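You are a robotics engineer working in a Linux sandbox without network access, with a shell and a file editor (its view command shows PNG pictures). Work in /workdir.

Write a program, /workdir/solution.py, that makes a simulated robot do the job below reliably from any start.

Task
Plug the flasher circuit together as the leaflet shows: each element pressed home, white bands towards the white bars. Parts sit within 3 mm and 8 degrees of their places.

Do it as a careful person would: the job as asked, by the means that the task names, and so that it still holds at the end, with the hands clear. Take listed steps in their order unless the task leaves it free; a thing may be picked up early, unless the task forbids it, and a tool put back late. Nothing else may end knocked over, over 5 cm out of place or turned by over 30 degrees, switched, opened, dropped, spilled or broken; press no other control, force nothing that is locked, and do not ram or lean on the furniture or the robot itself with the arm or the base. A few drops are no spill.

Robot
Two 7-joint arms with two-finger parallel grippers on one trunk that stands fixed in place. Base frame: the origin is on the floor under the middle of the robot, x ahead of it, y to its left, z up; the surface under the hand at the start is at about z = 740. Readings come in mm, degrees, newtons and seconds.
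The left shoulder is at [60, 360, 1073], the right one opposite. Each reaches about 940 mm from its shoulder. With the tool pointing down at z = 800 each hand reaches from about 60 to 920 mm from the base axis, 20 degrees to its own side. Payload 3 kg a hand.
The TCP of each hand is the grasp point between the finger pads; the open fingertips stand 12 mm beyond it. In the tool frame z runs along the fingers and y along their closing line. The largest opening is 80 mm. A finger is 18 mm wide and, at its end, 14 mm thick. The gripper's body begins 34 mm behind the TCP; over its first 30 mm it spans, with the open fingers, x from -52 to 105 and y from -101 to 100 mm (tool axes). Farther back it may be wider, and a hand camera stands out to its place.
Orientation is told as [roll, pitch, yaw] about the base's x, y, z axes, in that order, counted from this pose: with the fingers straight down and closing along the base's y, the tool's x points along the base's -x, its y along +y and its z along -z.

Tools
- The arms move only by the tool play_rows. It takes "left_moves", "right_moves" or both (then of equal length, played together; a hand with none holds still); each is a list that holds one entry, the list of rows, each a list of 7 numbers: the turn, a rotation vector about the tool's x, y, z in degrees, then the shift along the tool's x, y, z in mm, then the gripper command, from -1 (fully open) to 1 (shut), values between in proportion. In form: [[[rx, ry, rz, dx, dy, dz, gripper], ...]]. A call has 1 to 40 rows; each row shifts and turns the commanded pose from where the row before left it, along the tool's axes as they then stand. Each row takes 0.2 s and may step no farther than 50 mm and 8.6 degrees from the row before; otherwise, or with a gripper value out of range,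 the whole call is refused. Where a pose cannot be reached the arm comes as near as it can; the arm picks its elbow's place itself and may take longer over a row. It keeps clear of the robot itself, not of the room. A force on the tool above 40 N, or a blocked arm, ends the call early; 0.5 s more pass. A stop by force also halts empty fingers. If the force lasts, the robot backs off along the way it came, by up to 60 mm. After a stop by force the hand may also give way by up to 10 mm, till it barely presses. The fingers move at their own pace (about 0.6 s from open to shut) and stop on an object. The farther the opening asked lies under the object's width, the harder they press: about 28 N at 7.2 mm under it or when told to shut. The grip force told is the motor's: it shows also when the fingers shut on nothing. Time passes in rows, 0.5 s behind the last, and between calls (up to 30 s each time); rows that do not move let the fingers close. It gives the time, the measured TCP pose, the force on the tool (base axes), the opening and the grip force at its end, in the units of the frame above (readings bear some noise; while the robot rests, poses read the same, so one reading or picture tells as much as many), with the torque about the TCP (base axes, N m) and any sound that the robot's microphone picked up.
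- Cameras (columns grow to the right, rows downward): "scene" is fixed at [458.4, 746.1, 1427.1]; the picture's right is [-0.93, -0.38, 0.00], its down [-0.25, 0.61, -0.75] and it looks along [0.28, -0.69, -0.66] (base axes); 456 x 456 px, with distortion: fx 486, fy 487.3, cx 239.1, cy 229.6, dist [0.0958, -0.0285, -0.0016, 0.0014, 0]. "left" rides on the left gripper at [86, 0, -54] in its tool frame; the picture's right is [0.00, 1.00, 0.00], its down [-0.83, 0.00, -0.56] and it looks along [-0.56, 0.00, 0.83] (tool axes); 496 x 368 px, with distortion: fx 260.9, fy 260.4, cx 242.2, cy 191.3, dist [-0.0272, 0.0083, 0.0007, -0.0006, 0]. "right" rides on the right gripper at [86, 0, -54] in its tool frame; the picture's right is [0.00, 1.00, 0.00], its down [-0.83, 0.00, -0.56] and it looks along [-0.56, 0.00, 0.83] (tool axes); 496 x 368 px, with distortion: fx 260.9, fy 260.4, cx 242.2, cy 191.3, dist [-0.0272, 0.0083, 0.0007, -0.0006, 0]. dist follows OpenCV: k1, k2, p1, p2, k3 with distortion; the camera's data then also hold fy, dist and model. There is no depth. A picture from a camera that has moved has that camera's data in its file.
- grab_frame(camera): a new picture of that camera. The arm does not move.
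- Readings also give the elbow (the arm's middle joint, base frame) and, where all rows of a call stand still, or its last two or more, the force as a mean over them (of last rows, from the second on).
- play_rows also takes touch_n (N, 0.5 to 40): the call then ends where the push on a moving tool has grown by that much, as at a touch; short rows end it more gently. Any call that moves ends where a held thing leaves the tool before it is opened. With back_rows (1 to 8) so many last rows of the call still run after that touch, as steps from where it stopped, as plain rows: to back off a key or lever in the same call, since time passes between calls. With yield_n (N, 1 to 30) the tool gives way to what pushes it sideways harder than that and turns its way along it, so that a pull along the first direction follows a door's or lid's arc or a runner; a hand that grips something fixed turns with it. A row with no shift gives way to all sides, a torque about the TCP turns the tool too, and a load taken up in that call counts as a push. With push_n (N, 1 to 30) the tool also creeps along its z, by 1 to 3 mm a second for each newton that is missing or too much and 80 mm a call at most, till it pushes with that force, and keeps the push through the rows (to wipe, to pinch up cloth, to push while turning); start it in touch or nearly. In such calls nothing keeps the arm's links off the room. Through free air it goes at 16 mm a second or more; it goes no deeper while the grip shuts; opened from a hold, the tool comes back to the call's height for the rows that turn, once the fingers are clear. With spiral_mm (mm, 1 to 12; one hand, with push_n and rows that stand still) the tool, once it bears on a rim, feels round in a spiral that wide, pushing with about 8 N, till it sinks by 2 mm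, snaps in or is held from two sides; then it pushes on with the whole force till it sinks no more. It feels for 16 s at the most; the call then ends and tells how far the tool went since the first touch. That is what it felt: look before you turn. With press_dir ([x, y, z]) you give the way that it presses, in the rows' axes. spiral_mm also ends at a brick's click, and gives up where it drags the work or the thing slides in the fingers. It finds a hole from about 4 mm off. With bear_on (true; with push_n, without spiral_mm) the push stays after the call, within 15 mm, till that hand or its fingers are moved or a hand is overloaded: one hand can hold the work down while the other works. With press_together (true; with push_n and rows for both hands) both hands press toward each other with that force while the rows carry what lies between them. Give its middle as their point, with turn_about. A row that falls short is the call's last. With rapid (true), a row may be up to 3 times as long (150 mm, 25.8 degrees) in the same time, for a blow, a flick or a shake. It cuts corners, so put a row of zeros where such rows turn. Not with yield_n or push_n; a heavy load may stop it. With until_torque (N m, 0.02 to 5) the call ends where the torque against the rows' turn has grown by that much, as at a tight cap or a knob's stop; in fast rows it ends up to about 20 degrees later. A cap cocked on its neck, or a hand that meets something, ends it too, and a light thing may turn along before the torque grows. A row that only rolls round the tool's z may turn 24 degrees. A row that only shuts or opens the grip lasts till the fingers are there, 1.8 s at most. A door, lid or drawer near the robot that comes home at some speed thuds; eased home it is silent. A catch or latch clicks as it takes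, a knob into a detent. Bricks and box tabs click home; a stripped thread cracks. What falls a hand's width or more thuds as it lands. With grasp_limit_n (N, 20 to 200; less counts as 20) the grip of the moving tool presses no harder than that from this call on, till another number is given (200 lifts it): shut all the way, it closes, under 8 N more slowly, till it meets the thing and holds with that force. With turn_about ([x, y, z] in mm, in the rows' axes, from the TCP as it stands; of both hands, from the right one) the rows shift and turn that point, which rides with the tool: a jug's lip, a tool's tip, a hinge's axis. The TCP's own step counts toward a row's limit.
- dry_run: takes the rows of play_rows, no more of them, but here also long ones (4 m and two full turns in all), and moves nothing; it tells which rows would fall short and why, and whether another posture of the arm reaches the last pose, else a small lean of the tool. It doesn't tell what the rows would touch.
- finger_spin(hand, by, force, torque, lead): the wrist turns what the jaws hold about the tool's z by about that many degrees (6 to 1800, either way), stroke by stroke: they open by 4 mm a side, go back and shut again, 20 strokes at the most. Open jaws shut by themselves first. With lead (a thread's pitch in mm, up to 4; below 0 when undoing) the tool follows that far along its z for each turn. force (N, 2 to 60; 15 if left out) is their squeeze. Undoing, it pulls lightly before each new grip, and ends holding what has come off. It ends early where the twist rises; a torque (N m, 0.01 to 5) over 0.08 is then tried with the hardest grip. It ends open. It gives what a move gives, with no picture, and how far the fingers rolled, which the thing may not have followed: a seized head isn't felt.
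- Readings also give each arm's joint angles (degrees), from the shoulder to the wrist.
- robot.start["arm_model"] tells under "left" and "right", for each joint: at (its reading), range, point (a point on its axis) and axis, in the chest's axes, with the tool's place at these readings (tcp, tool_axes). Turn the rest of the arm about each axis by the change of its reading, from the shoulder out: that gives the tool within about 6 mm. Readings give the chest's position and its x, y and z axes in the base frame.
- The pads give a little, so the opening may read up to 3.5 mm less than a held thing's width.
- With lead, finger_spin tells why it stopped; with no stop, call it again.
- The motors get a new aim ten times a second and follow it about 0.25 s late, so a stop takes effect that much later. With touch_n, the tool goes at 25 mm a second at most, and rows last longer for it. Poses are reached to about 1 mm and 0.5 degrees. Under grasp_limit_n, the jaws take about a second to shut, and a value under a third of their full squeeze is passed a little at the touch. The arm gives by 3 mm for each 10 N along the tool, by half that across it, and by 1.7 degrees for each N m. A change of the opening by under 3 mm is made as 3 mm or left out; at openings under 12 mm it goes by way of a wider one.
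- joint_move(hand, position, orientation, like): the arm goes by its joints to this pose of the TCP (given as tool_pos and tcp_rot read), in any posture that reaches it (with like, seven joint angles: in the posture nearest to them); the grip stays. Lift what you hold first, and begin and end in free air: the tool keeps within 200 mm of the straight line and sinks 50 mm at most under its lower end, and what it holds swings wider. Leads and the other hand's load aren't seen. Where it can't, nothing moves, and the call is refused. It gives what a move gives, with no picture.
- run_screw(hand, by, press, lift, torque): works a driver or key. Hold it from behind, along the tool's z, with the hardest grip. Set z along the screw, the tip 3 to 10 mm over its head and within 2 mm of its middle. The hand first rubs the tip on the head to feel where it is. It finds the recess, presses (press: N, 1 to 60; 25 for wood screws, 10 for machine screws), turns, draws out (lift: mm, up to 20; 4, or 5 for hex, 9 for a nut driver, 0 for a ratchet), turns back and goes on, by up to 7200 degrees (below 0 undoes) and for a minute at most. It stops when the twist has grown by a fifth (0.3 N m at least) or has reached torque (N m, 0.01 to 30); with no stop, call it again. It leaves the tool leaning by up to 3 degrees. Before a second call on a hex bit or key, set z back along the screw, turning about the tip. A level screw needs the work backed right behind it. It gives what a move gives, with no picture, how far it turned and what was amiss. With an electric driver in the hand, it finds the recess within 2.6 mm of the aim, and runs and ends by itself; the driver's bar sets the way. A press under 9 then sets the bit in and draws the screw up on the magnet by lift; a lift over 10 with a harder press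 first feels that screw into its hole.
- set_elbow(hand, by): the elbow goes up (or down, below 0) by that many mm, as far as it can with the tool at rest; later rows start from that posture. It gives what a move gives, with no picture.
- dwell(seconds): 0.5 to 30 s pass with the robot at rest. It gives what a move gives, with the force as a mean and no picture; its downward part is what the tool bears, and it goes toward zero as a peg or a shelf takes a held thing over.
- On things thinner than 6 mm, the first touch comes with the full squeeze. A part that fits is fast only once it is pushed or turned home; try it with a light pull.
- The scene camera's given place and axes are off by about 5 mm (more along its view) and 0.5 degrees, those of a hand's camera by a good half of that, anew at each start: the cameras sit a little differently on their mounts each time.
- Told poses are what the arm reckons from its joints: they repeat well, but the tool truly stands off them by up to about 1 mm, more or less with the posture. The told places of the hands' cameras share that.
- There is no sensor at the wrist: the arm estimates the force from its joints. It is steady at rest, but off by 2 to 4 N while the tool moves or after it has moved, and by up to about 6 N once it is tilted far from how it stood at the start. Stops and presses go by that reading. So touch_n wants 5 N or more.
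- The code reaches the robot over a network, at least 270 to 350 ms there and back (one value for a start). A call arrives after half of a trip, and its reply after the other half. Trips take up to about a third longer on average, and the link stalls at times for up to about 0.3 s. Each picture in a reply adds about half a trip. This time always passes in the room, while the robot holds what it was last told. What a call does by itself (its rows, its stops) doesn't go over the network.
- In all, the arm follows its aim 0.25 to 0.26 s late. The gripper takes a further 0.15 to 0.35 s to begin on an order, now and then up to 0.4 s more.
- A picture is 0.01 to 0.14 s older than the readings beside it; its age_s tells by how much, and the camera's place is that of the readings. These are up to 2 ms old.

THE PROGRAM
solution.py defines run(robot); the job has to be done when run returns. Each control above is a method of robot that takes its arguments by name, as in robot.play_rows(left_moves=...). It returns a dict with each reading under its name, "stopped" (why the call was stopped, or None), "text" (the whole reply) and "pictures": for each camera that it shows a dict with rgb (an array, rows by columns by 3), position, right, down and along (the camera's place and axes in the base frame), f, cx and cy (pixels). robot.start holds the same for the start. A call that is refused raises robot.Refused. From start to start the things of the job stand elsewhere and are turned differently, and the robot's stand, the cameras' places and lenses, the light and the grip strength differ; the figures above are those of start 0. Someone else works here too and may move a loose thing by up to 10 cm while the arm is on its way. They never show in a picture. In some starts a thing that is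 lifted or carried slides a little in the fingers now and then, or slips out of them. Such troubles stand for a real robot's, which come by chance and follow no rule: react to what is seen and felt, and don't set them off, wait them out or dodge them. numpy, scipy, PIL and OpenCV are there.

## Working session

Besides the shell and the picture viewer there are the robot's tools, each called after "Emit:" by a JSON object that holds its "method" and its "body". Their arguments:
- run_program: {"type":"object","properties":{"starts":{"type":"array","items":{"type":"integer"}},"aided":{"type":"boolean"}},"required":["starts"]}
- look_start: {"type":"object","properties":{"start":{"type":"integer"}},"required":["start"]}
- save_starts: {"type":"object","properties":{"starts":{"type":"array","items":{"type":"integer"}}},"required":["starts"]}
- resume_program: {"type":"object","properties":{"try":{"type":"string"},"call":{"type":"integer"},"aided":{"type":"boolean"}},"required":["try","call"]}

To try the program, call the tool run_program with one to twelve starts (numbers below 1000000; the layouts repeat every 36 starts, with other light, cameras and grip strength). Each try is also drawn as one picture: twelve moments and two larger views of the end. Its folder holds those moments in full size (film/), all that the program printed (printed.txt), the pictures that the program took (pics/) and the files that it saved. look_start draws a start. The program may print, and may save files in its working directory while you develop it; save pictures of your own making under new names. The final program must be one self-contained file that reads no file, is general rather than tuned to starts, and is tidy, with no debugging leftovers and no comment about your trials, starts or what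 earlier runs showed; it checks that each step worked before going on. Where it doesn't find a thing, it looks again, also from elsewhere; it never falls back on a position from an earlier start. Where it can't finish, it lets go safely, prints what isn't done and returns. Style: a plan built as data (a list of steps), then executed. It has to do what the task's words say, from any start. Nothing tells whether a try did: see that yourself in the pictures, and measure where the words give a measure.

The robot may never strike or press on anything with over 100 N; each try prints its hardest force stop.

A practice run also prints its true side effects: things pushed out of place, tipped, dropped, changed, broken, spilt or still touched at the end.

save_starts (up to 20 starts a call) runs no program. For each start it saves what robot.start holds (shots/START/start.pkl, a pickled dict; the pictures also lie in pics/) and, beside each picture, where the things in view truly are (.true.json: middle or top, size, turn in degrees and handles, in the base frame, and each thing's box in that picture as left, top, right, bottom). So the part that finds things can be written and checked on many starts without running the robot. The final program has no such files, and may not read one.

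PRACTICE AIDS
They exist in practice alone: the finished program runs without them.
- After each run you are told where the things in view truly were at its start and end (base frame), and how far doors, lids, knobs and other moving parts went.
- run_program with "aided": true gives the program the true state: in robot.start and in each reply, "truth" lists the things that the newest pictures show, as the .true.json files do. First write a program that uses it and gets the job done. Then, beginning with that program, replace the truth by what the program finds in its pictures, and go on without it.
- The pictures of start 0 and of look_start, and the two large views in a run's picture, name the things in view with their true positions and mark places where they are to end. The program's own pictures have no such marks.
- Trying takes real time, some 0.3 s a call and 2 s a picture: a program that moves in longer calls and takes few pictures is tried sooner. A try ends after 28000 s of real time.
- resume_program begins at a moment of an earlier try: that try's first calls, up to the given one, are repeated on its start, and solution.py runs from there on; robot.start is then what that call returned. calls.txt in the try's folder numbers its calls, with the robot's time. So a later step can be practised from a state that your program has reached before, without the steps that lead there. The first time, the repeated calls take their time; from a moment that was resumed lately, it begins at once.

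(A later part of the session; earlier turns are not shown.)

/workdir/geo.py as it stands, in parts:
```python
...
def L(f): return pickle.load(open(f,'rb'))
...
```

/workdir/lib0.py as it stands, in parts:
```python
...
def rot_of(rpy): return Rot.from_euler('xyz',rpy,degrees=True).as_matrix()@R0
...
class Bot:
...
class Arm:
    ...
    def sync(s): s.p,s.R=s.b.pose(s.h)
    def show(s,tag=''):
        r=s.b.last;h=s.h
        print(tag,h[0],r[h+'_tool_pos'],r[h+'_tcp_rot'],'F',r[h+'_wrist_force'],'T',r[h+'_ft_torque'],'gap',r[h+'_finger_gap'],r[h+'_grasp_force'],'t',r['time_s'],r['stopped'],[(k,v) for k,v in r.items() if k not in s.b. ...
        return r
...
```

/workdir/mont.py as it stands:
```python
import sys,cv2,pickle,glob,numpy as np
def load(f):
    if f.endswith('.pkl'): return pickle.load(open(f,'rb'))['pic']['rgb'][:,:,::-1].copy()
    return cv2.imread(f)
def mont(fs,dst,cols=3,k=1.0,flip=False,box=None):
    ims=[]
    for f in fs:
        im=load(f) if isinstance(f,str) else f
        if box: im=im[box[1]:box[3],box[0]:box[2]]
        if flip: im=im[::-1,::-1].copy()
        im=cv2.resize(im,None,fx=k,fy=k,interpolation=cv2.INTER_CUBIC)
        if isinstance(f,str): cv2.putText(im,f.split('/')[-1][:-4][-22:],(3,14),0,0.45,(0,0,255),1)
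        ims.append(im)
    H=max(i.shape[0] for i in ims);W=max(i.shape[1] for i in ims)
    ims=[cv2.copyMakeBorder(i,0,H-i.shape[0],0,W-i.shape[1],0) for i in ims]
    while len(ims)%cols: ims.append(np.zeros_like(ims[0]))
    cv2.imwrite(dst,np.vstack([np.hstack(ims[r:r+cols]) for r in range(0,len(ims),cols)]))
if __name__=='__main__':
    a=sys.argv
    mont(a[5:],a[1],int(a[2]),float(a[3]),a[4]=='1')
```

```bash
cd /workdir; d=$(ls -d runs/* | tail -1); cut -c1-620 $d/printed.txt; python3 mont.py v/a.png 4 1 1 $d/snap*
```

```text
go r [498.4, -197.8, 802.1] [-0.1, -25.1, 90.3] F [1.4, -1.3, 3.7] T [-0.03, 0.11, 0.05] gap 51.8 0.1 t 3.1 None [] wall 3.1
go r [497.9, -176.8, 756.5] [0.1, -25.1, 90.0] F [2.7, -0.5, 2.6] T [-0.03, 0.19, 0.16] gap 51.8 0.1 t 5.2 None [] wall 6.7
grip r [498.3, -176.7, 756.1] [0.1, -25.1, 90.0] F [2.5, 0.0, 1.8] T [-0.09, 0.19, 0.19] gap 35.5 28.0 t 7.2 None [] wall 10.3
go r [498.5, -177.1, 796.2] [0.2, -25.1, 90.0] F [1.3, -0.1, 1.4] T [-0.08, 0.17, -0.05] gap 35.5 27.7 t 8.9 None [] wall 14.1
go r [479.9, 0.3, 930.3] [-0.1, -56.9, 90.0] F [5.0, -1.6, 1.8] T [-0.01, 0.14, 0.15] gap 35.5 27.5 t 11.0 None [] wall 17.8
HB [480.          10.14396654 927.73065145] [-5.80000000e+01  0.00000000e+00 -6.36110936e-15]
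go l [480.3, 69.0, 964.8] [-58.0, 0.0, -0.1] F [-1.4, -3.3, -1.3] T [0.31, 0.2, -0.02] gap 32.0 0.1 t 14.1 None [] wall 24.9
{'stopped': None, 'text': 'every row is in reach', 'every row is in reach': '', 'pictures': {}}
go l [480.3, 26.2, 938.3] [-58.0, 0.1, -0.2] F [-0.7, -0.9, -1.1] T [0.14, 0.22, -0.06] gap 32.0 0.0 t 17.2 None [] wall 32.2
go l [480.0, 9.6, 927.8] [-58.0, 0.1, -0.2] F [0.2, -2.2, -1.1] T [0.28, 0.31, -0.14] gap 32.0 0.1 t 19.2 None [] wall 36.9
A r [479.6, -0.0, 929.8] [-0.1, -56.9, 90.0] F [4.1, -0.7, 3.6] T [-0.24, 0.03, 0.17] gap 35.5 27.9 t 19.2 None [] wall 36.9
grip l [480.1, 9.7, 928.0] [-58.1, 0.0, -0.2] F [-0.2, -2.9, -0.4] T [0.2, 0.34, -0.17] gap 17.6 27.3 t 22.6 None [] wall 45.4
A r [479.4, 0.3, 929.5] [0.0, -56.9, 90.0] F [4.3, 0.4, 2.2] T [-0.28, 0.04, 0.16] gap 35.5 28.5 t 22.6 None [] wall 45.4
grip r [479.4, 0.2, 929.5] [0.0, -56.9, 90.0] F [4.0, -0.3, 3.6] T [-0.28, 0.02, 0.15] gap 52.5 0.1 t 24.6 None [] wall 50.5
B l [480.2, 9.9, 927.5] [-58.0, 0.1, -0.2] F [-0.1, -2.3, -1.7] T [0.24, 0.33, -0.19] gap 17.3 28.1 t 24.6 None [] wall 50.5
go r [480.4, -50.1, 962.7] [0.0, -56.8, 89.9] F [2.6, -0.7, 1.4] T [-0.1, 0.16, -0.05] gap 52.5 0.0 t 26.4 None [] wall 54.4
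[{'name': 'red lamp element', 'centre': [480.0, 6.0, 925.0], 'size': [18.0, 36.0, 41.0], 'yaw': -91.0, 'tilt': 58, 'foot_top_z': [906.0, 943.0]}]
[[ 1.00000000e+00  1.24080403e-16 -3.39013615e-18  4.80000000e+02]
 [-8.08162266e-17  5.29919264e-01  8.48048096e-01  6.75177416e+00]
 [ 8.82492853e-17 -8.48048096e-01  5.29919264e-01  9.25610974e+02]
 [ 0.00000000e+00  0.00000000e+00  0.00000000e+00  1.00000000e+00]]
```

View /workdir/v/a.png

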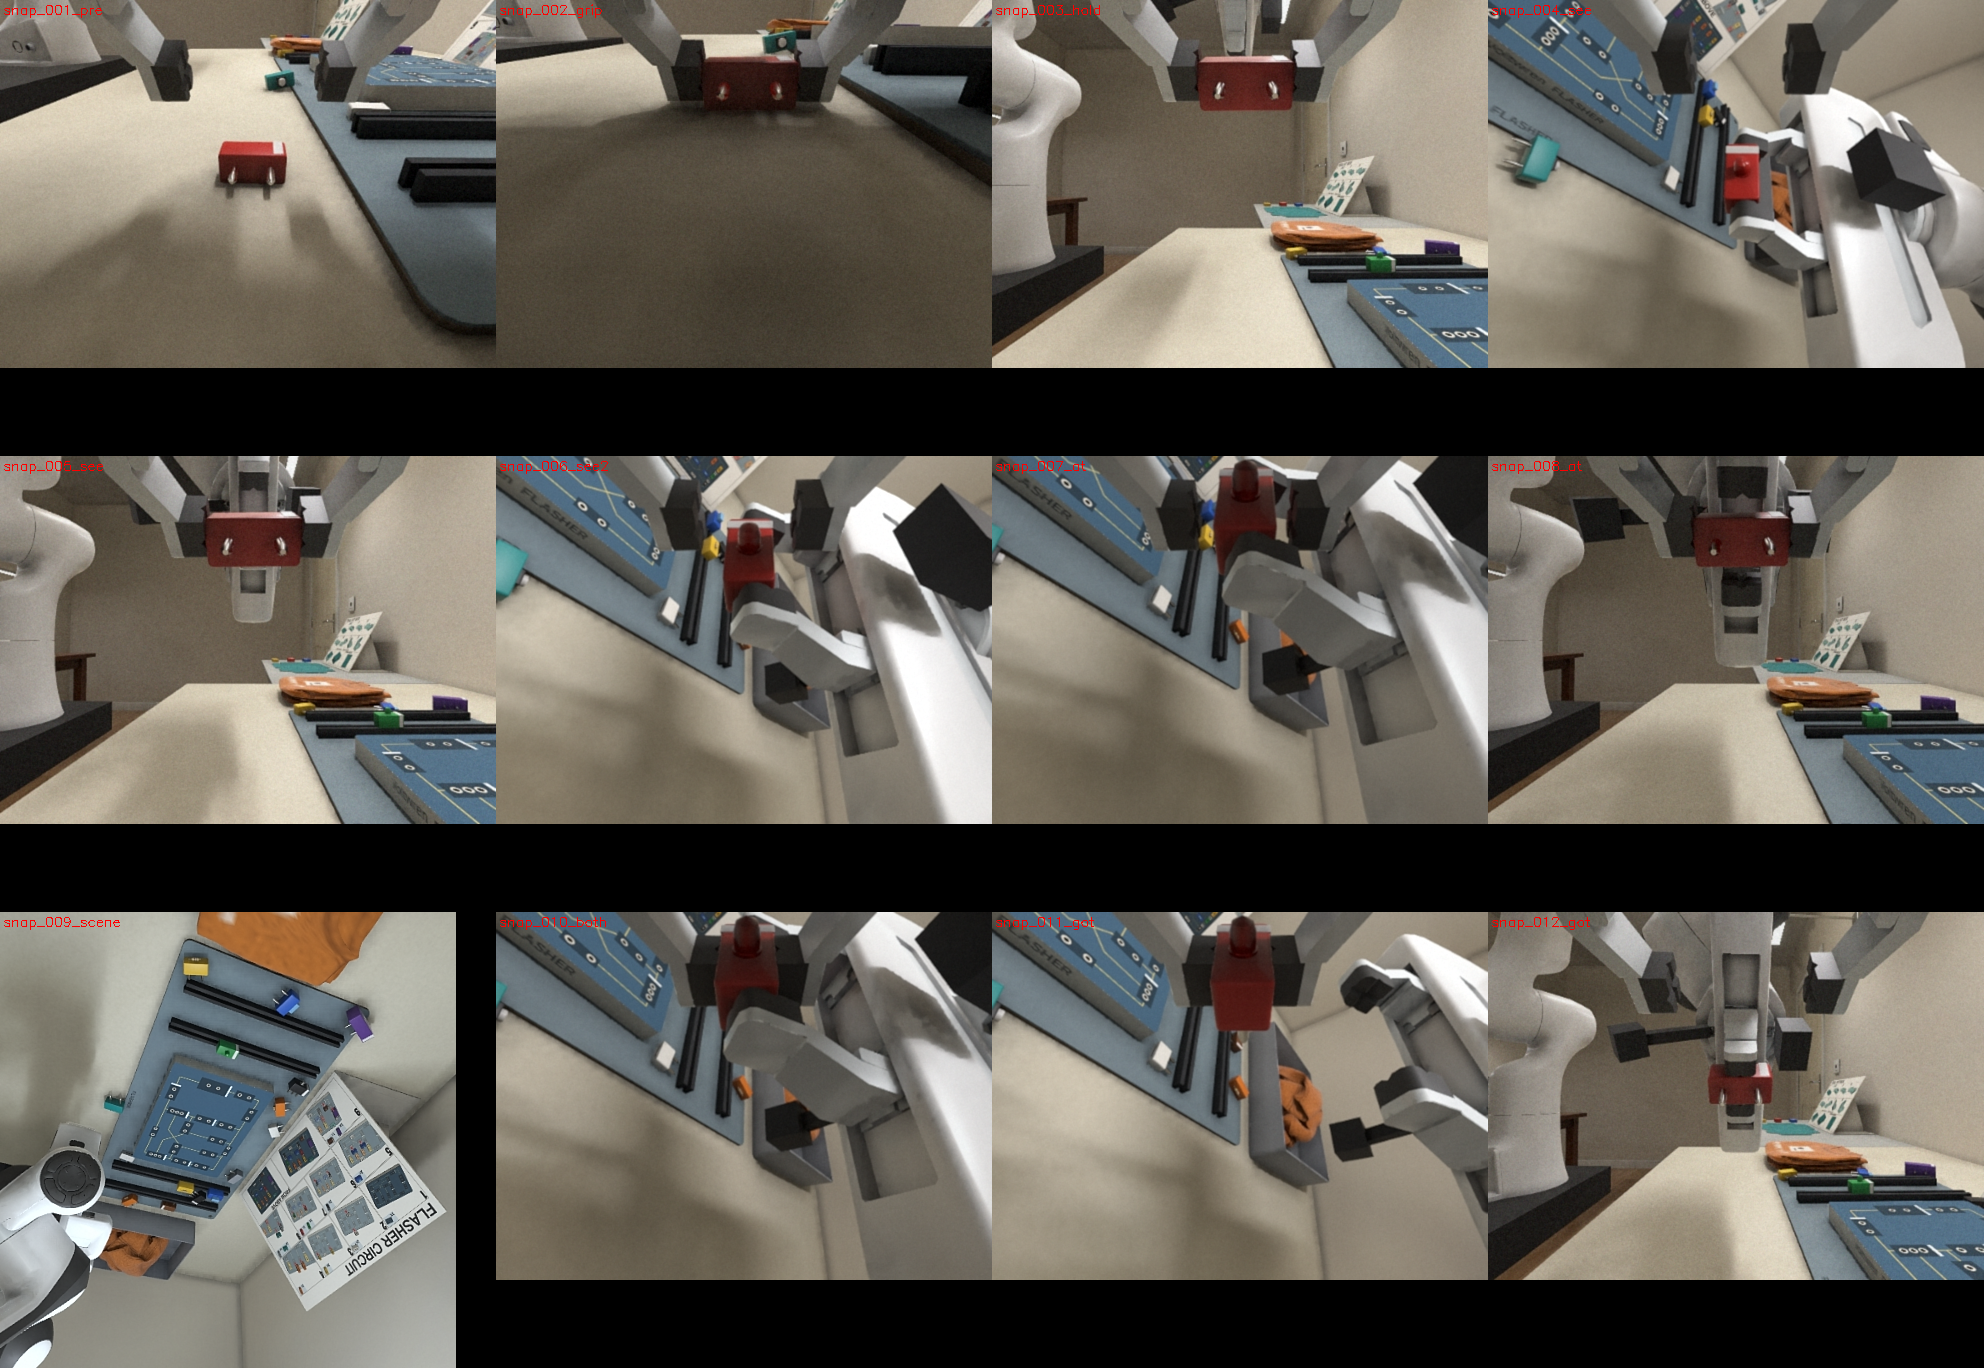

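```bash
cd /workdir; cat > kin0.py <<'E'
import numpy as np
from scipy.spatial.transform import Rotation as Rot
class Chain:
    def __init__(s,start,h):
        m=start['arm_model'][h];C=np.array(start['chest axes']).T;o=np.array(start['chest position'])
        s.q0=np.radians(m['at']);s.lo,s.hi=np.radians(m['range']).T
        s.w=np.array(m['axis'])@C.T;s.w/=np.linalg.norm(s.w,axis=1,keepdims=True);s.pt=np.array(m['point'])@C.T+o
        s.p0=C@m['tcp']+o;s.R0=Rot.from_matrix(C@np.array(m['tool_axes']).T).as_matrix()
        s.K=np.array([np.cross(np.eye(3),w) for w in s.w]);s.K2=s.K@s.K
    def fk(s,q):
        n=len(q);R=np.tile(np.eye(3),(n,1,1));t=np.zeros((n,3));W=[];P=[]
        for j in range(7):
            a=(q[:,j]-s.q0[j])[:,None,None];p=R@s.pt[j]+t;W.append(R@s.w[j]);P.append(p)
            R=R@(np.eye(3)+np.sin(a)*s.K[j]+(1-np.cos(a))*s.K2[j]);t=p-R@s.pt[j]
        return R@s.p0+t,R@s.R0,np.stack(W,1),np.stack(P,1)
E
python3 - <<'E'
from geo import *
from kin0 import *
import glob
st=L('shots/0/start.pkl')
for h in ['left','right']:
    c=Chain(st,h)
    for f in sorted(glob.glob('runs/00[58]_start0/snap*'))[::2]:
        d=L(f);q=np.radians([d[h+'_joint angles']]);p,R,W,P=c.fk(q)
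        print(h,np.degrees(q[0]).round(),(p[0]-d[h+'_tool_pos']).round(1),Rot.from_matrix(R[0]@rot_of(d[h+'_tcp_rot']).T).magnitude().round(3),d[h+'_tool_pos'],d[h+'_tcp_rot'])
    p,R,W,P=c.fk(np.zeros((1,7)));print(p.round(1),R.round(3),W.round(3),P.round(1))
E
```

```text
Traceback (most recent call last):
  File "<stdin>", line 9, in <module>
AttributeError: 'float' object has no attribute 'round'
```

```bash
cd /workdir; python3 - <<'E'
from geo import *
from kin0 import *
import glob
np.set_printoptions(suppress=True,linewidth=200)
st=L('shots/0/start.pkl')
for h in ['left','right']:
    c=Chain(st,h);seen=set()
    for f in sorted(glob.glob('runs/00[58]_start0/snap*')):
        d=L(f);q=np.radians([d[h+'_joint angles']]);p,R,W,P=c.fk(q)
        k=tuple((np.degrees(q[0])/8).round())
        if k in seen: continue
        seen.add(k)
        print(h,np.degrees(q[0]).round(),(p[0]-d[h+'_tool_pos']).round(1),d[h+'_tool_pos'],d[h+'_tcp_rot'])
    p,R,W,P=c.fk(np.zeros((1,7)));print(p.round(1),R.round(2).tolist(),W.round(2).tolist(),P.round(1).tolist())
E
```

```text
left [  35.    9.  -13.  134.   85.   53. -134.] [-0.  -0.1 -0.1] [520.9, 60.5, 949.3] [-0.4, -56.1, -89.6]
left [  40.   15.   -7.  125.   90.   45. -130.] [-0.3  0.3 -0.8] [520.1, -39.9, 950.1] [0.3, -56.0, -90.5]
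left [ 23.  63.  -3.  31.  11. 106.  22.] [0.1 0.2 0.1] [718.3, 60.9, 984.6] [-0.2, 20.7, 0.1]
left [ 20.  67.   2.  28.   6. 105.  21.] [ 0.2  0.3 -0. ] [728.2, 81.7, 949.1] [-0.2, 21.8, 0.1]
left [ 19.  68.   6.  27.   3. 106.  22.] [-0.   0.3 -0.3] [728.1, 79.4, 946.0] [-0.2, 21.8, 0.1]
left [ 21.  33.   7. 101.  -5.  46.  30.] [-0.1  0.2 -0.1] [650.8, 59.7, 879.1] [-0.2, 0.0, 0.3]
left [22. 43.  0. 80. 12. 59. 76.] [0.3 0.7 0.1] [720.6, 60.1, 900.6] [0.0, 9.9, 59.9]
left [ 17.  48.  13.  70. -16.  71. -27.] [-0.3 -0.5 -0.6] [719.9, 60.7, 900.1] [-0.1, 9.8, -60.1]
left [ 3. 44.  3. 77. -0. 80.  5.] [-0.1  0.4 -0.4] [720.3, 299.6, 899.1] [0.0, 19.9, 0.1]
left [  4.  39.   2. 100.  -2.  40.   6.] [0.4 0.7 0. ] [720.2, 300.0, 818.9] [0.0, 0.0, -0.2]
left [ 17.  28.  -8. 138.  -7.  -5.  18.] [ 0.   0.1 -0.3] [600.7, 275.2, 799.7] [-0.1, -19.8, -0.1]
left [  4. -13.  -2. 144.  -1.  49.   2.] [-0.2  0.2 -0.1] [500.0, 350.3, 999.9] [0.4, 0.3, -0.3]
left [ 12. -16.   8. 143.   3.  53.  18.] [ 0.3 -0.2  0.1] [470.4, 207.8, 1029.4] [0.0, -0.1, 0.0]
left [ 26.   2.  -3. 141.  86.  52. -45.] [ 0.2  0.1 -0.2] [480.3, 69.0, 964.8] [-58.0, 0.0, -0.1]
left [ 28.   8.  -0. 138.  92.  49. -48.] [0.3 0.1 0.6] [480.3, 26.2, 938.3] [-58.0, 0.1, -0.2]
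[[ -27.9  360.  1979.9]] [[[1.0, -0.0, -0.0], [0.0, 1.0, -0.0], [0.0, 0.0, 1.0]]] [[[0.0, 0.0, -1.0], [-0.0, 1.0, 0.0], [-0.0, -0.0, -1.0], [-0.0, 1.0, -0.0], [-0.0, -0.0, -1.0], [-0.0, 1.0, -0.0], [0.0, 0.0, -1.0]]] [[[60.0, 360.0, 1073.0], [60.0, 360.0, 1073.0], [60.0, 360.1, 1389.0], [142.5, 360.1, 1389.0], [60.1, 360.0, 1773.0], [60.1, 360.0, 1773.0], [-27.9, 360.0, 1879.9]]]
right [ 14.  -2.  11. 132.   0.  50.  24.] [ 0.1  0.2 -0.3] [520.6, -149.9, 999.6] [0.0, 0.0, 0.1]
right [ 15.  -2.   9. 132.   0.  50. -66.] [ 0.1  0.5 -0.3] [519.9, -150.3, 1000.9] [-0.1, -0.1, 90.0]
right [ 12.  -2.  13. 132.   1.  50. 114.] [ 0.   0.4 -0.5] [519.8, -150.1, 1000.5] [-0.1, 0.0, -89.8]
right [ -2. -13.   3. 144.   1.  48.   1.] [0.6 0.4 0.5] [499.8, -349.6, 999.9] [-0.1, 0.0, -0.1]
right [ 21.  64.  12.  28.  -2. 106.  28.] [-0.1  0.4  0.4] [706.1, -24.5, 984.9] [0.1, 19.8, 0.0]
right [ 23.  64.  10.  30.  -2. 103.  21.] [0.  0.7 0.3] [705.8, -14.4, 971.0] [0.7, 18.4, 7.7]
right [ 9. 48.  7. 69. -0. 82. 15.] [ 0.2 -0.2  0. ] [720.7, -180.0, 899.2] [-0.2, 19.8, -0.3]
right [12. 41.  3. 95. -3. 44. 17.] [ 0.   0.7 -0. ] [720.3, -180.6, 829.6] [0.2, -0.1, 0.1]
right [  0.  44.  20.  93. -19.  46. -62.] [ 0.4 -0.4  0.3] [720.4, -159.9, 829.5] [0.0, -0.1, 89.9]
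right [ -20.   23.   37.  143.   43.   16. -118.] [ 0.5  0.2 -0.3] [498.4, -197.8, 802.1] [-0.1, -25.1, 90.3]
right [ -17.   34.   36.  140.   42.    8. -118.] [0.7 0.1 0. ] [498.3, -176.7, 756.1] [0.1, -25.1, 90.0]
right [ -35.   28.   70.  136.   80.   23. -136.] [ 0.3 -0.1 -0.2] [479.9, 0.3, 930.3] [-0.1, -56.9, 90.0]
right [ -35.   28.   70.  136.   80.   23. -136.] [ 0.7 -0.2 -0.2] [479.4, 0.3, 929.5] [0.0, -56.9, 90.0]
right [ -52.   14.   80.  141.   79.   37. -132.] [-0.3  0.1 -0.2] [480.4, -50.1, 962.7] [0.0, -56.8, 89.9]
[[ -27.9 -360.  1980. ]] [[[1.0, -0.0, -0.0], [0.0, 1.0, 0.0], [0.0, -0.0, 1.0]]] [[[0.0, 0.0, 1.0], [-0.0, 1.0, 0.0], [-0.0, 0.0, 1.0], [-0.0, 1.0, -0.0], [-0.0, 0.0, 1.0], [-0.0, 1.0, 0.0], [-0.0, 0.0, 1.0]]] [[[60.2, -360.0, 1073.0], [60.2, -360.0, 1073.0], [60.2, -359.9, 1389.0], [142.7, -359.9, 1389.0], [60.1, -360.0, 1773.0], [60.1, -360.0, 1773.0], [-28.0, -360.0, 1880.0]]]
```

```bash
cd /workdir; python3 - <<'E'
from geo import *
np.set_printoptions(suppress=True,linewidth=200)
for i in range(0,36,2):
    st=L(f'shots/{i}/start.pkl');s=f'{i} '
    for h in ['left','right']:
        pic=st['pictures'][h];R=rot_of(st[h+'_tcp_rot']);p=np.array(st[h+'_tool_pos'])
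        s+=f"| {(R.T@(pic['position']-p)).round(1)} {(R.T@pic['along']).round(2)} {(R.T@pic['right']).round(2)} f {pic['f']} {pic['rgb'].shape[:2]} k1 {pic['dist'][0]} "
    print(s)
E
```

```text
0 | [ 84.7  -0.6 -53.6] [-0.56  0.    0.83] [0. 1. 0.] f 260.9 (368, 496) k1 -0.0272 | [ 84.6   1.  -54.6] [-0.56 -0.    0.83] [0. 1. 0.] f 260.9 (368, 496) k1 -0.0272 
2 | [ 86.   -1.2 -53.8] [-0.56 -0.    0.83] [-0.  1.  0.] f 260.9 (368, 496) k1 -0.0272 | [ 85.2  -0.5 -54.5] [-0.56 -0.    0.83] [-0.  1.  0.] f 260.9 (368, 496) k1 -0.0272 
4 | [ 86.7  -0.8 -53.8] [-0.56 -0.    0.83] [-0.  1.  0.] f 260.9 (368, 496) k1 -0.0272 | [ 86.   -1.1 -54.5] [-0.56 -0.    0.83] [-0.  1. -0.] f 260.9 (368, 496) k1 -0.0272 
6 | [ 85.   -0.5 -53.6] [-0.56 -0.    0.83] [0. 1. 0.] f 260.9 (368, 496) k1 -0.0272 | [ 84.7   0.6 -54.5] [-0.56 -0.    0.83] [-0.  1.  0.] f 260.9 (368, 496) k1 -0.0272 
8 | [ 86.7  -0.8 -54. ] [-0.56 -0.    0.83] [-0.  1. -0.] f 260.9 (368, 496) k1 -0.0272 | [ 85.8  -1.1 -54.4] [-0.56 -0.    0.83] [-0.  1.  0.] f 260.9 (368, 496) k1 -0.0272 
10 | [ 85.    0.9 -53.6] [-0.56 -0.    0.83] [-0.  1.  0.] f 260.9 (368, 496) k1 -0.0272 | [ 85.8   1.3 -54.5] [-0.56 -0.    0.83] [-0.  1.  0.] f 260.9 (368, 496) k1 -0.0272 
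12 | [ 85.8  -1.1 -53.6] [-0.56  0.    0.83] [0. 1. 0.] f 260.9 (368, 496) k1 -0.0272 | [ 84.5   0.1 -54.3] [-0.56  0.    0.83] [0. 1. 0.] f 260.9 (368, 496) k1 -0.0272 
14 | [ 87.6  -0.3 -53.4] [-0.56 -0.    0.83] [0. 1. 0.] f 260.9 (368, 496) k1 -0.0272 | [ 87.3  -1.4 -54.2] [-0.56 -0.    0.83] [0. 1. 0.] f 260.9 (368, 496) k1 -0.0272 
16 | [ 85.4   0.9 -53.8] [-0.56 -0.    0.83] [-0.  1.  0.] f 260.9 (368, 496) k1 -0.0272 | [ 86.3   0.9 -54.3] [-0.56 -0.    0.83] [-0.  1. -0.] f 260.9 (368, 496) k1 -0.0272 
18 | [ 87.5   0.8 -53.5] [-0.56  0.    0.83] [0. 1. 0.] f 260.9 (368, 496) k1 -0.0272 | [ 87.9  -0.5 -54.5] [-0.56  0.    0.83] [0. 1. 0.] f 260.9 (368, 496) k1 -0.0272 
20 | [ 86.2   1.5 -53.6] [-0.56 -0.    0.83] [-0.  1. -0.] f 260.9 (368, 496) k1 -0.0272 | [ 87.1   1.3 -54.5] [-0.56 -0.    0.83] [-0.  1.  0.] f 260.9 (368, 496) k1 -0.0272 
22 | [ 86.9  -1.1 -53.5] [-0.56  0.    0.83] [-0.  1. -0.] f 260.9 (368, 496) k1 -0.0272 | [ 86.2  -1.2 -54.6] [-0.56  0.    0.83] [-0.  1. -0.] f 260.9 (368, 496) k1 -0.0272 
24 | [ 87.8   0.6 -53.7] [-0.56 -0.    0.83] [-0.  1.  0.] f 260.9 (368, 496) k1 -0.0272 | [ 87.6  -0.4 -54.7] [-0.56 -0.    0.83] [-0.  1. -0.] f 260.9 (368, 496) k1 -0.0272 
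26 | [ 86.8  -0.9 -53.4] [-0.56 -0.    0.83] [-0.  1.  0.] f 260.9 (368, 496) k1 -0.0272 | [ 85.9  -1.3 -54.4] [-0.56 -0.    0.83] [0. 1. 0.] f 260.9 (368, 496) k1 -0.0272 
28 | [ 86.3   1.  -53.8] [-0.56  0.    0.83] [ 0.  1. -0.] f 260.9 (368, 496) k1 -0.0272 | [ 87.2   0.9 -54.4] [-0.56  0.    0.83] [ 0.  1. -0.] f 260.9 (368, 496) k1 -0.0272 
30 | [ 87.8   0.8 -53.6] [-0.56 -0.    0.83] [-0.  1.  0.] f 260.9 (368, 496) k1 -0.0272 | [ 88.2  -0.5 -54.5] [-0.56 -0.    0.83] [-0.  1.  0.] f 260.9 (368, 496) k1 -0.0272 
32 | [ 84.5   0.  -53.5] [-0.56  0.    0.83] [ 0.  1. -0.] f 260.9 (368, 496) k1 -0.0272 | [ 84.9   1.3 -54.5] [-0.56  0.    0.83] [-0.  1. -0.] f 260.9 (368, 496) k1 -0.0272 
34 | [ 85.2   0.2 -53.6] [-0.56  0.    0.83] [ 0.  1. -0.] f 260.9 (368, 496) k1 -0.0272 | [ 85.5   1.5 -54.5] [-0.56  0.    0.83] [-0.  1. -0.] f 260.9 (368, 496) k1 -0.0272 
```

```bash
cd /workdir; python3 - <<'E'
from geo import *
import glob
np.set_printoptions(suppress=True,linewidth=200)
for f in sorted(glob.glob('runs/00[58]_start0/snap*')):
    d=L(f);h=d['cam']
    if h=='scene': continue
    pic=d['pic'];R=rot_of(d[h+'_tcp_rot']);p=np.array(d[h+'_tool_pos'])
    M=np.stack([pic['right'],pic['down'],pic['along']],1)
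    m=R.T@(pic['position']-p)
    print(h,d[h+'_tool_pos'],d[h+'_tcp_rot'],m.round(1),(R@(m-[86,0,-54])).round(1),Rot.from_matrix(R.T@M).as_euler('xyz',degrees=True).round(2))
E
```

```text
left [520.9, 60.5, 949.3] [-0.4, -56.1, -89.6] [ 86.3   1.2 -53.3] [ 1.2 -0.4 -0.6] [-34.21   0.03  89.86]
left [520.8, 60.5, 949.3] [-0.4, -56.1, -89.5] [ 86.3   1.3 -53.3] [ 1.3 -0.4 -0.6] [-34.2   -0.06  89.92]
left [520.8, 60.5, 949.3] [-0.4, -56.1, -89.5] [ 86.3   1.3 -53.3] [ 1.3 -0.4 -0.6] [-34.21  -0.06  89.92]
left [520.1, -39.9, 950.1] [0.3, -56.0, -90.5] [ 86.6   1.1 -53.6] [ 1.1  0.  -0.7] [-34.18  -0.02  89.85]
left [521.1, -19.5, 949.9] [0.2, -56.0, -89.9] [ 86.1   0.9 -53.4] [ 1.  -0.5 -0.4] [-34.21  -0.    89.89]
left [718.3, 60.9, 984.6] [-0.2, 20.7, 0.1] [ 84.8  -0.6 -53.9] [ 1.1 -0.6 -0.5] [-34.14  -0.04  89.98]
left [728.2, 81.7, 949.1] [-0.2, 21.8, 0.1] [ 84.5  -0.5 -53.9] [ 1.4 -0.5 -0.7] [-34.09  -0.01  89.93]
left [728.1, 79.4, 946.0] [-0.2, 21.8, 0.1] [ 84.8  -0.3 -54. ] [ 1.1 -0.3 -0.5] [-34.13  -0.01  89.94]
left [650.8, 59.7, 879.1] [-0.2, 0.0, 0.3] [ 84.5  -0.2 -53.6] [ 1.5 -0.2 -0.4] [-34.17  -0.05  90.  ]
left [720.6, 60.1, 900.6] [0.0, 9.9, 59.9] [ 85.6  -1.6 -53.2] [ 1.5 -0.6 -0.9] [-34.13   0.12  89.94]
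left [719.9, 60.7, 900.1] [-0.1, 9.8, -60.1] [ 84.8   1.1 -53.7] [ 1.5 -0.4 -0.4] [-34.18  -0.04  89.98]
left [720.3, 299.6, 899.1] [0.0, 19.9, 0.1] [ 84.7  -0.7 -54.1] [ 1.3 -0.7 -0.3] [-34.15  -0.01  89.98]
left [720.2, 300.0, 818.9] [0.0, 0.0, -0.2] [ 84.6  -0.4 -53.6] [ 1.4 -0.4 -0.4] [-34.13  -0.03  89.99]
left [600.7, 275.2, 799.7] [-0.1, -19.8, -0.1] [ 85.   -0.7 -53. ] [ 1.3 -0.7 -0.6] [-34.14  -0.02  89.93]
right [706.1, -24.5, 984.9] [0.1, 19.8, 0.0] [ 84.8   1.1 -54.9] [1.4 1.1 0.5] [-34.16  -0.01  89.98]
right [706.0, -24.3, 981.9] [0.1, 19.9, 0.0] [ 84.8   1.  -54.9] [1.5 1.  0.5] [-34.17  -0.06  89.97]
right [705.8, -14.4, 971.0] [0.7, 18.4, 7.7] [ 84.7   0.4 -55.2] [1.5 0.6 0.7] [-34.21   0.08  90.  ]
right [720.7, -180.0, 899.2] [-0.2, 19.8, -0.3] [ 85.    0.8 -54.9] [1.2 0.8 0.6] [-34.18  -0.05  89.99]
right [720.3, -180.6, 829.6] [0.2, -0.1, 0.1] [ 84.7   0.8 -54.8] [1.3 0.8 0.9] [-34.1   -0.02  89.97]
right [720.4, -159.9, 829.5] [0.0, -0.1, 89.9] [ 85.5  -1.5 -54.6] [1.6 0.5 0.7] [-34.17   0.08  89.97]
right [498.4, -197.8, 802.1] [-0.1, -25.1, 90.3] [ 85.5  -1.6 -54.3] [1.6 0.4 0.5] [-34.26   0.13  90.27]
right [498.3, -176.7, 756.1] [0.1, -25.1, 90.0] [ 85.8  -1.8 -53.9] [ 1.8  0.2 -0. ] [-34.24   0.1   90.01]
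right [479.9, 0.3, 930.3] [-0.1, -56.9, 90.0] [ 85.8  -1.5 -53.6] [ 1.5  0.4 -0. ] [-34.21   0.11  90.08]
left [480.3, 69.0, 964.8] [-58.0, 0.0, -0.1] [ 84.9   0.4 -53.7] [ 1.1 -0.  -0.5] [-34.12  -0.02  89.85]
right [479.7, 0.1, 929.8] [-0.1, -56.9, 90.0] [ 85.4  -1.7 -53.9] [1.7 0.4 0.5] [-34.17   0.11  90.06]
left [480.3, 26.2, 938.3] [-58.0, 0.1, -0.2] [ 84.9   0.5 -53.6] [ 1.1 -0.1 -0.7] [-34.25  -0.01  89.9 ]
left [480.0, 9.6, 927.8] [-58.0, 0.1, -0.2] [ 84.5   0.3 -53.4] [ 1.5 -0.4 -0.6] [-34.25  -0.01  89.9 ]
right [479.6, -0.0, 929.8] [-0.1, -56.9, 90.0] [ 85.3  -1.8 -53.8] [1.8 0.5 0.5] [-34.17   0.1   90.07]
left [480.1, 9.7, 928.0] [-58.1, 0.0, -0.2] [ 84.7  -0.  -53.5] [ 1.3 -0.4 -0.2] [-34.2    0.06  89.86]
left [480.3, 9.9, 927.6] [-58.0, 0.1, -0.1] [ 84.8  -0.1 -53.4] [ 1.2 -0.5 -0.3] [-34.16  -0.01  89.96]
right [480.4, -50.1, 962.7] [0.0, -56.8, 89.9] [ 85.3  -1.4 -53.5] [1.4 0.8 0.3] [-34.27   0.15  90.03]
```

```bash
cd /workdir; cat > solution.py <<'E'
import sys,os
sys.path.insert(0,'/workdir')
from lib0 import *
def run(robot):
    b=Bot(robot);A=Arm(b,'right');B=Arm(b,'left')
    def jm(a,p,rpy,like=None):
        try:
            b.last=robot.joint_move(hand=a.h,position=p,orientation=rpy,**({'like':like} if like else {}))
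        except robot.Refused as e: print('refused',e);return
        a.show('jm');print('   ',b.last[a.h+'_joint angles']);a.p=np.array(p,float);a.R=rot_of(rpy)
    def go(a,*x,**k): a.go(*x,**k);print('   ',b.last[a.h+'_joint angles'])
    jm(A,[480,0,930],[0,-57,90],[-35,28,70,136,80,23,-136])
    go(A,[480,-30,950])
    go(A,[480,0,930])
    jm(A,[480,0,930],[0,-57,90],[35,12,-5,135,85,53,-134])
    go(A,[480,-30,950])
    go(A,[480,0,930])
    go(A,[480,0,931])
    jm(A,[600,-150,930],[0,0,180],[10,10,10,120,0,50,-160])
    jm(A,[700,-150,900],[0,0,0],[10,40,10,80,0,50,20])
    go(A,[800,-150,900])
    go(A,[870,-200,900]);print(b.last['text'][-400:])
    go(A,[770,-200,900]);print(b.last['text'][-400:])
    A.sync()
    rows=b.rows('right',np.array([900,-200,900.]),A.R,20,8,None,(A.p,A.R))
    print(robot.dry_run(right_moves=[rows])['text'])
    go(A,[600,-200,930],[0,0,100],step=140,turn=25,rapid=True)
    go(A,[600,-200,930],[0,0,-50],turn=23)
    jm(B,[600,100,930],[0,0,-90])
    jm(B,[600,100,900],[0,0,-90])
E
```

```text
(no output)
```

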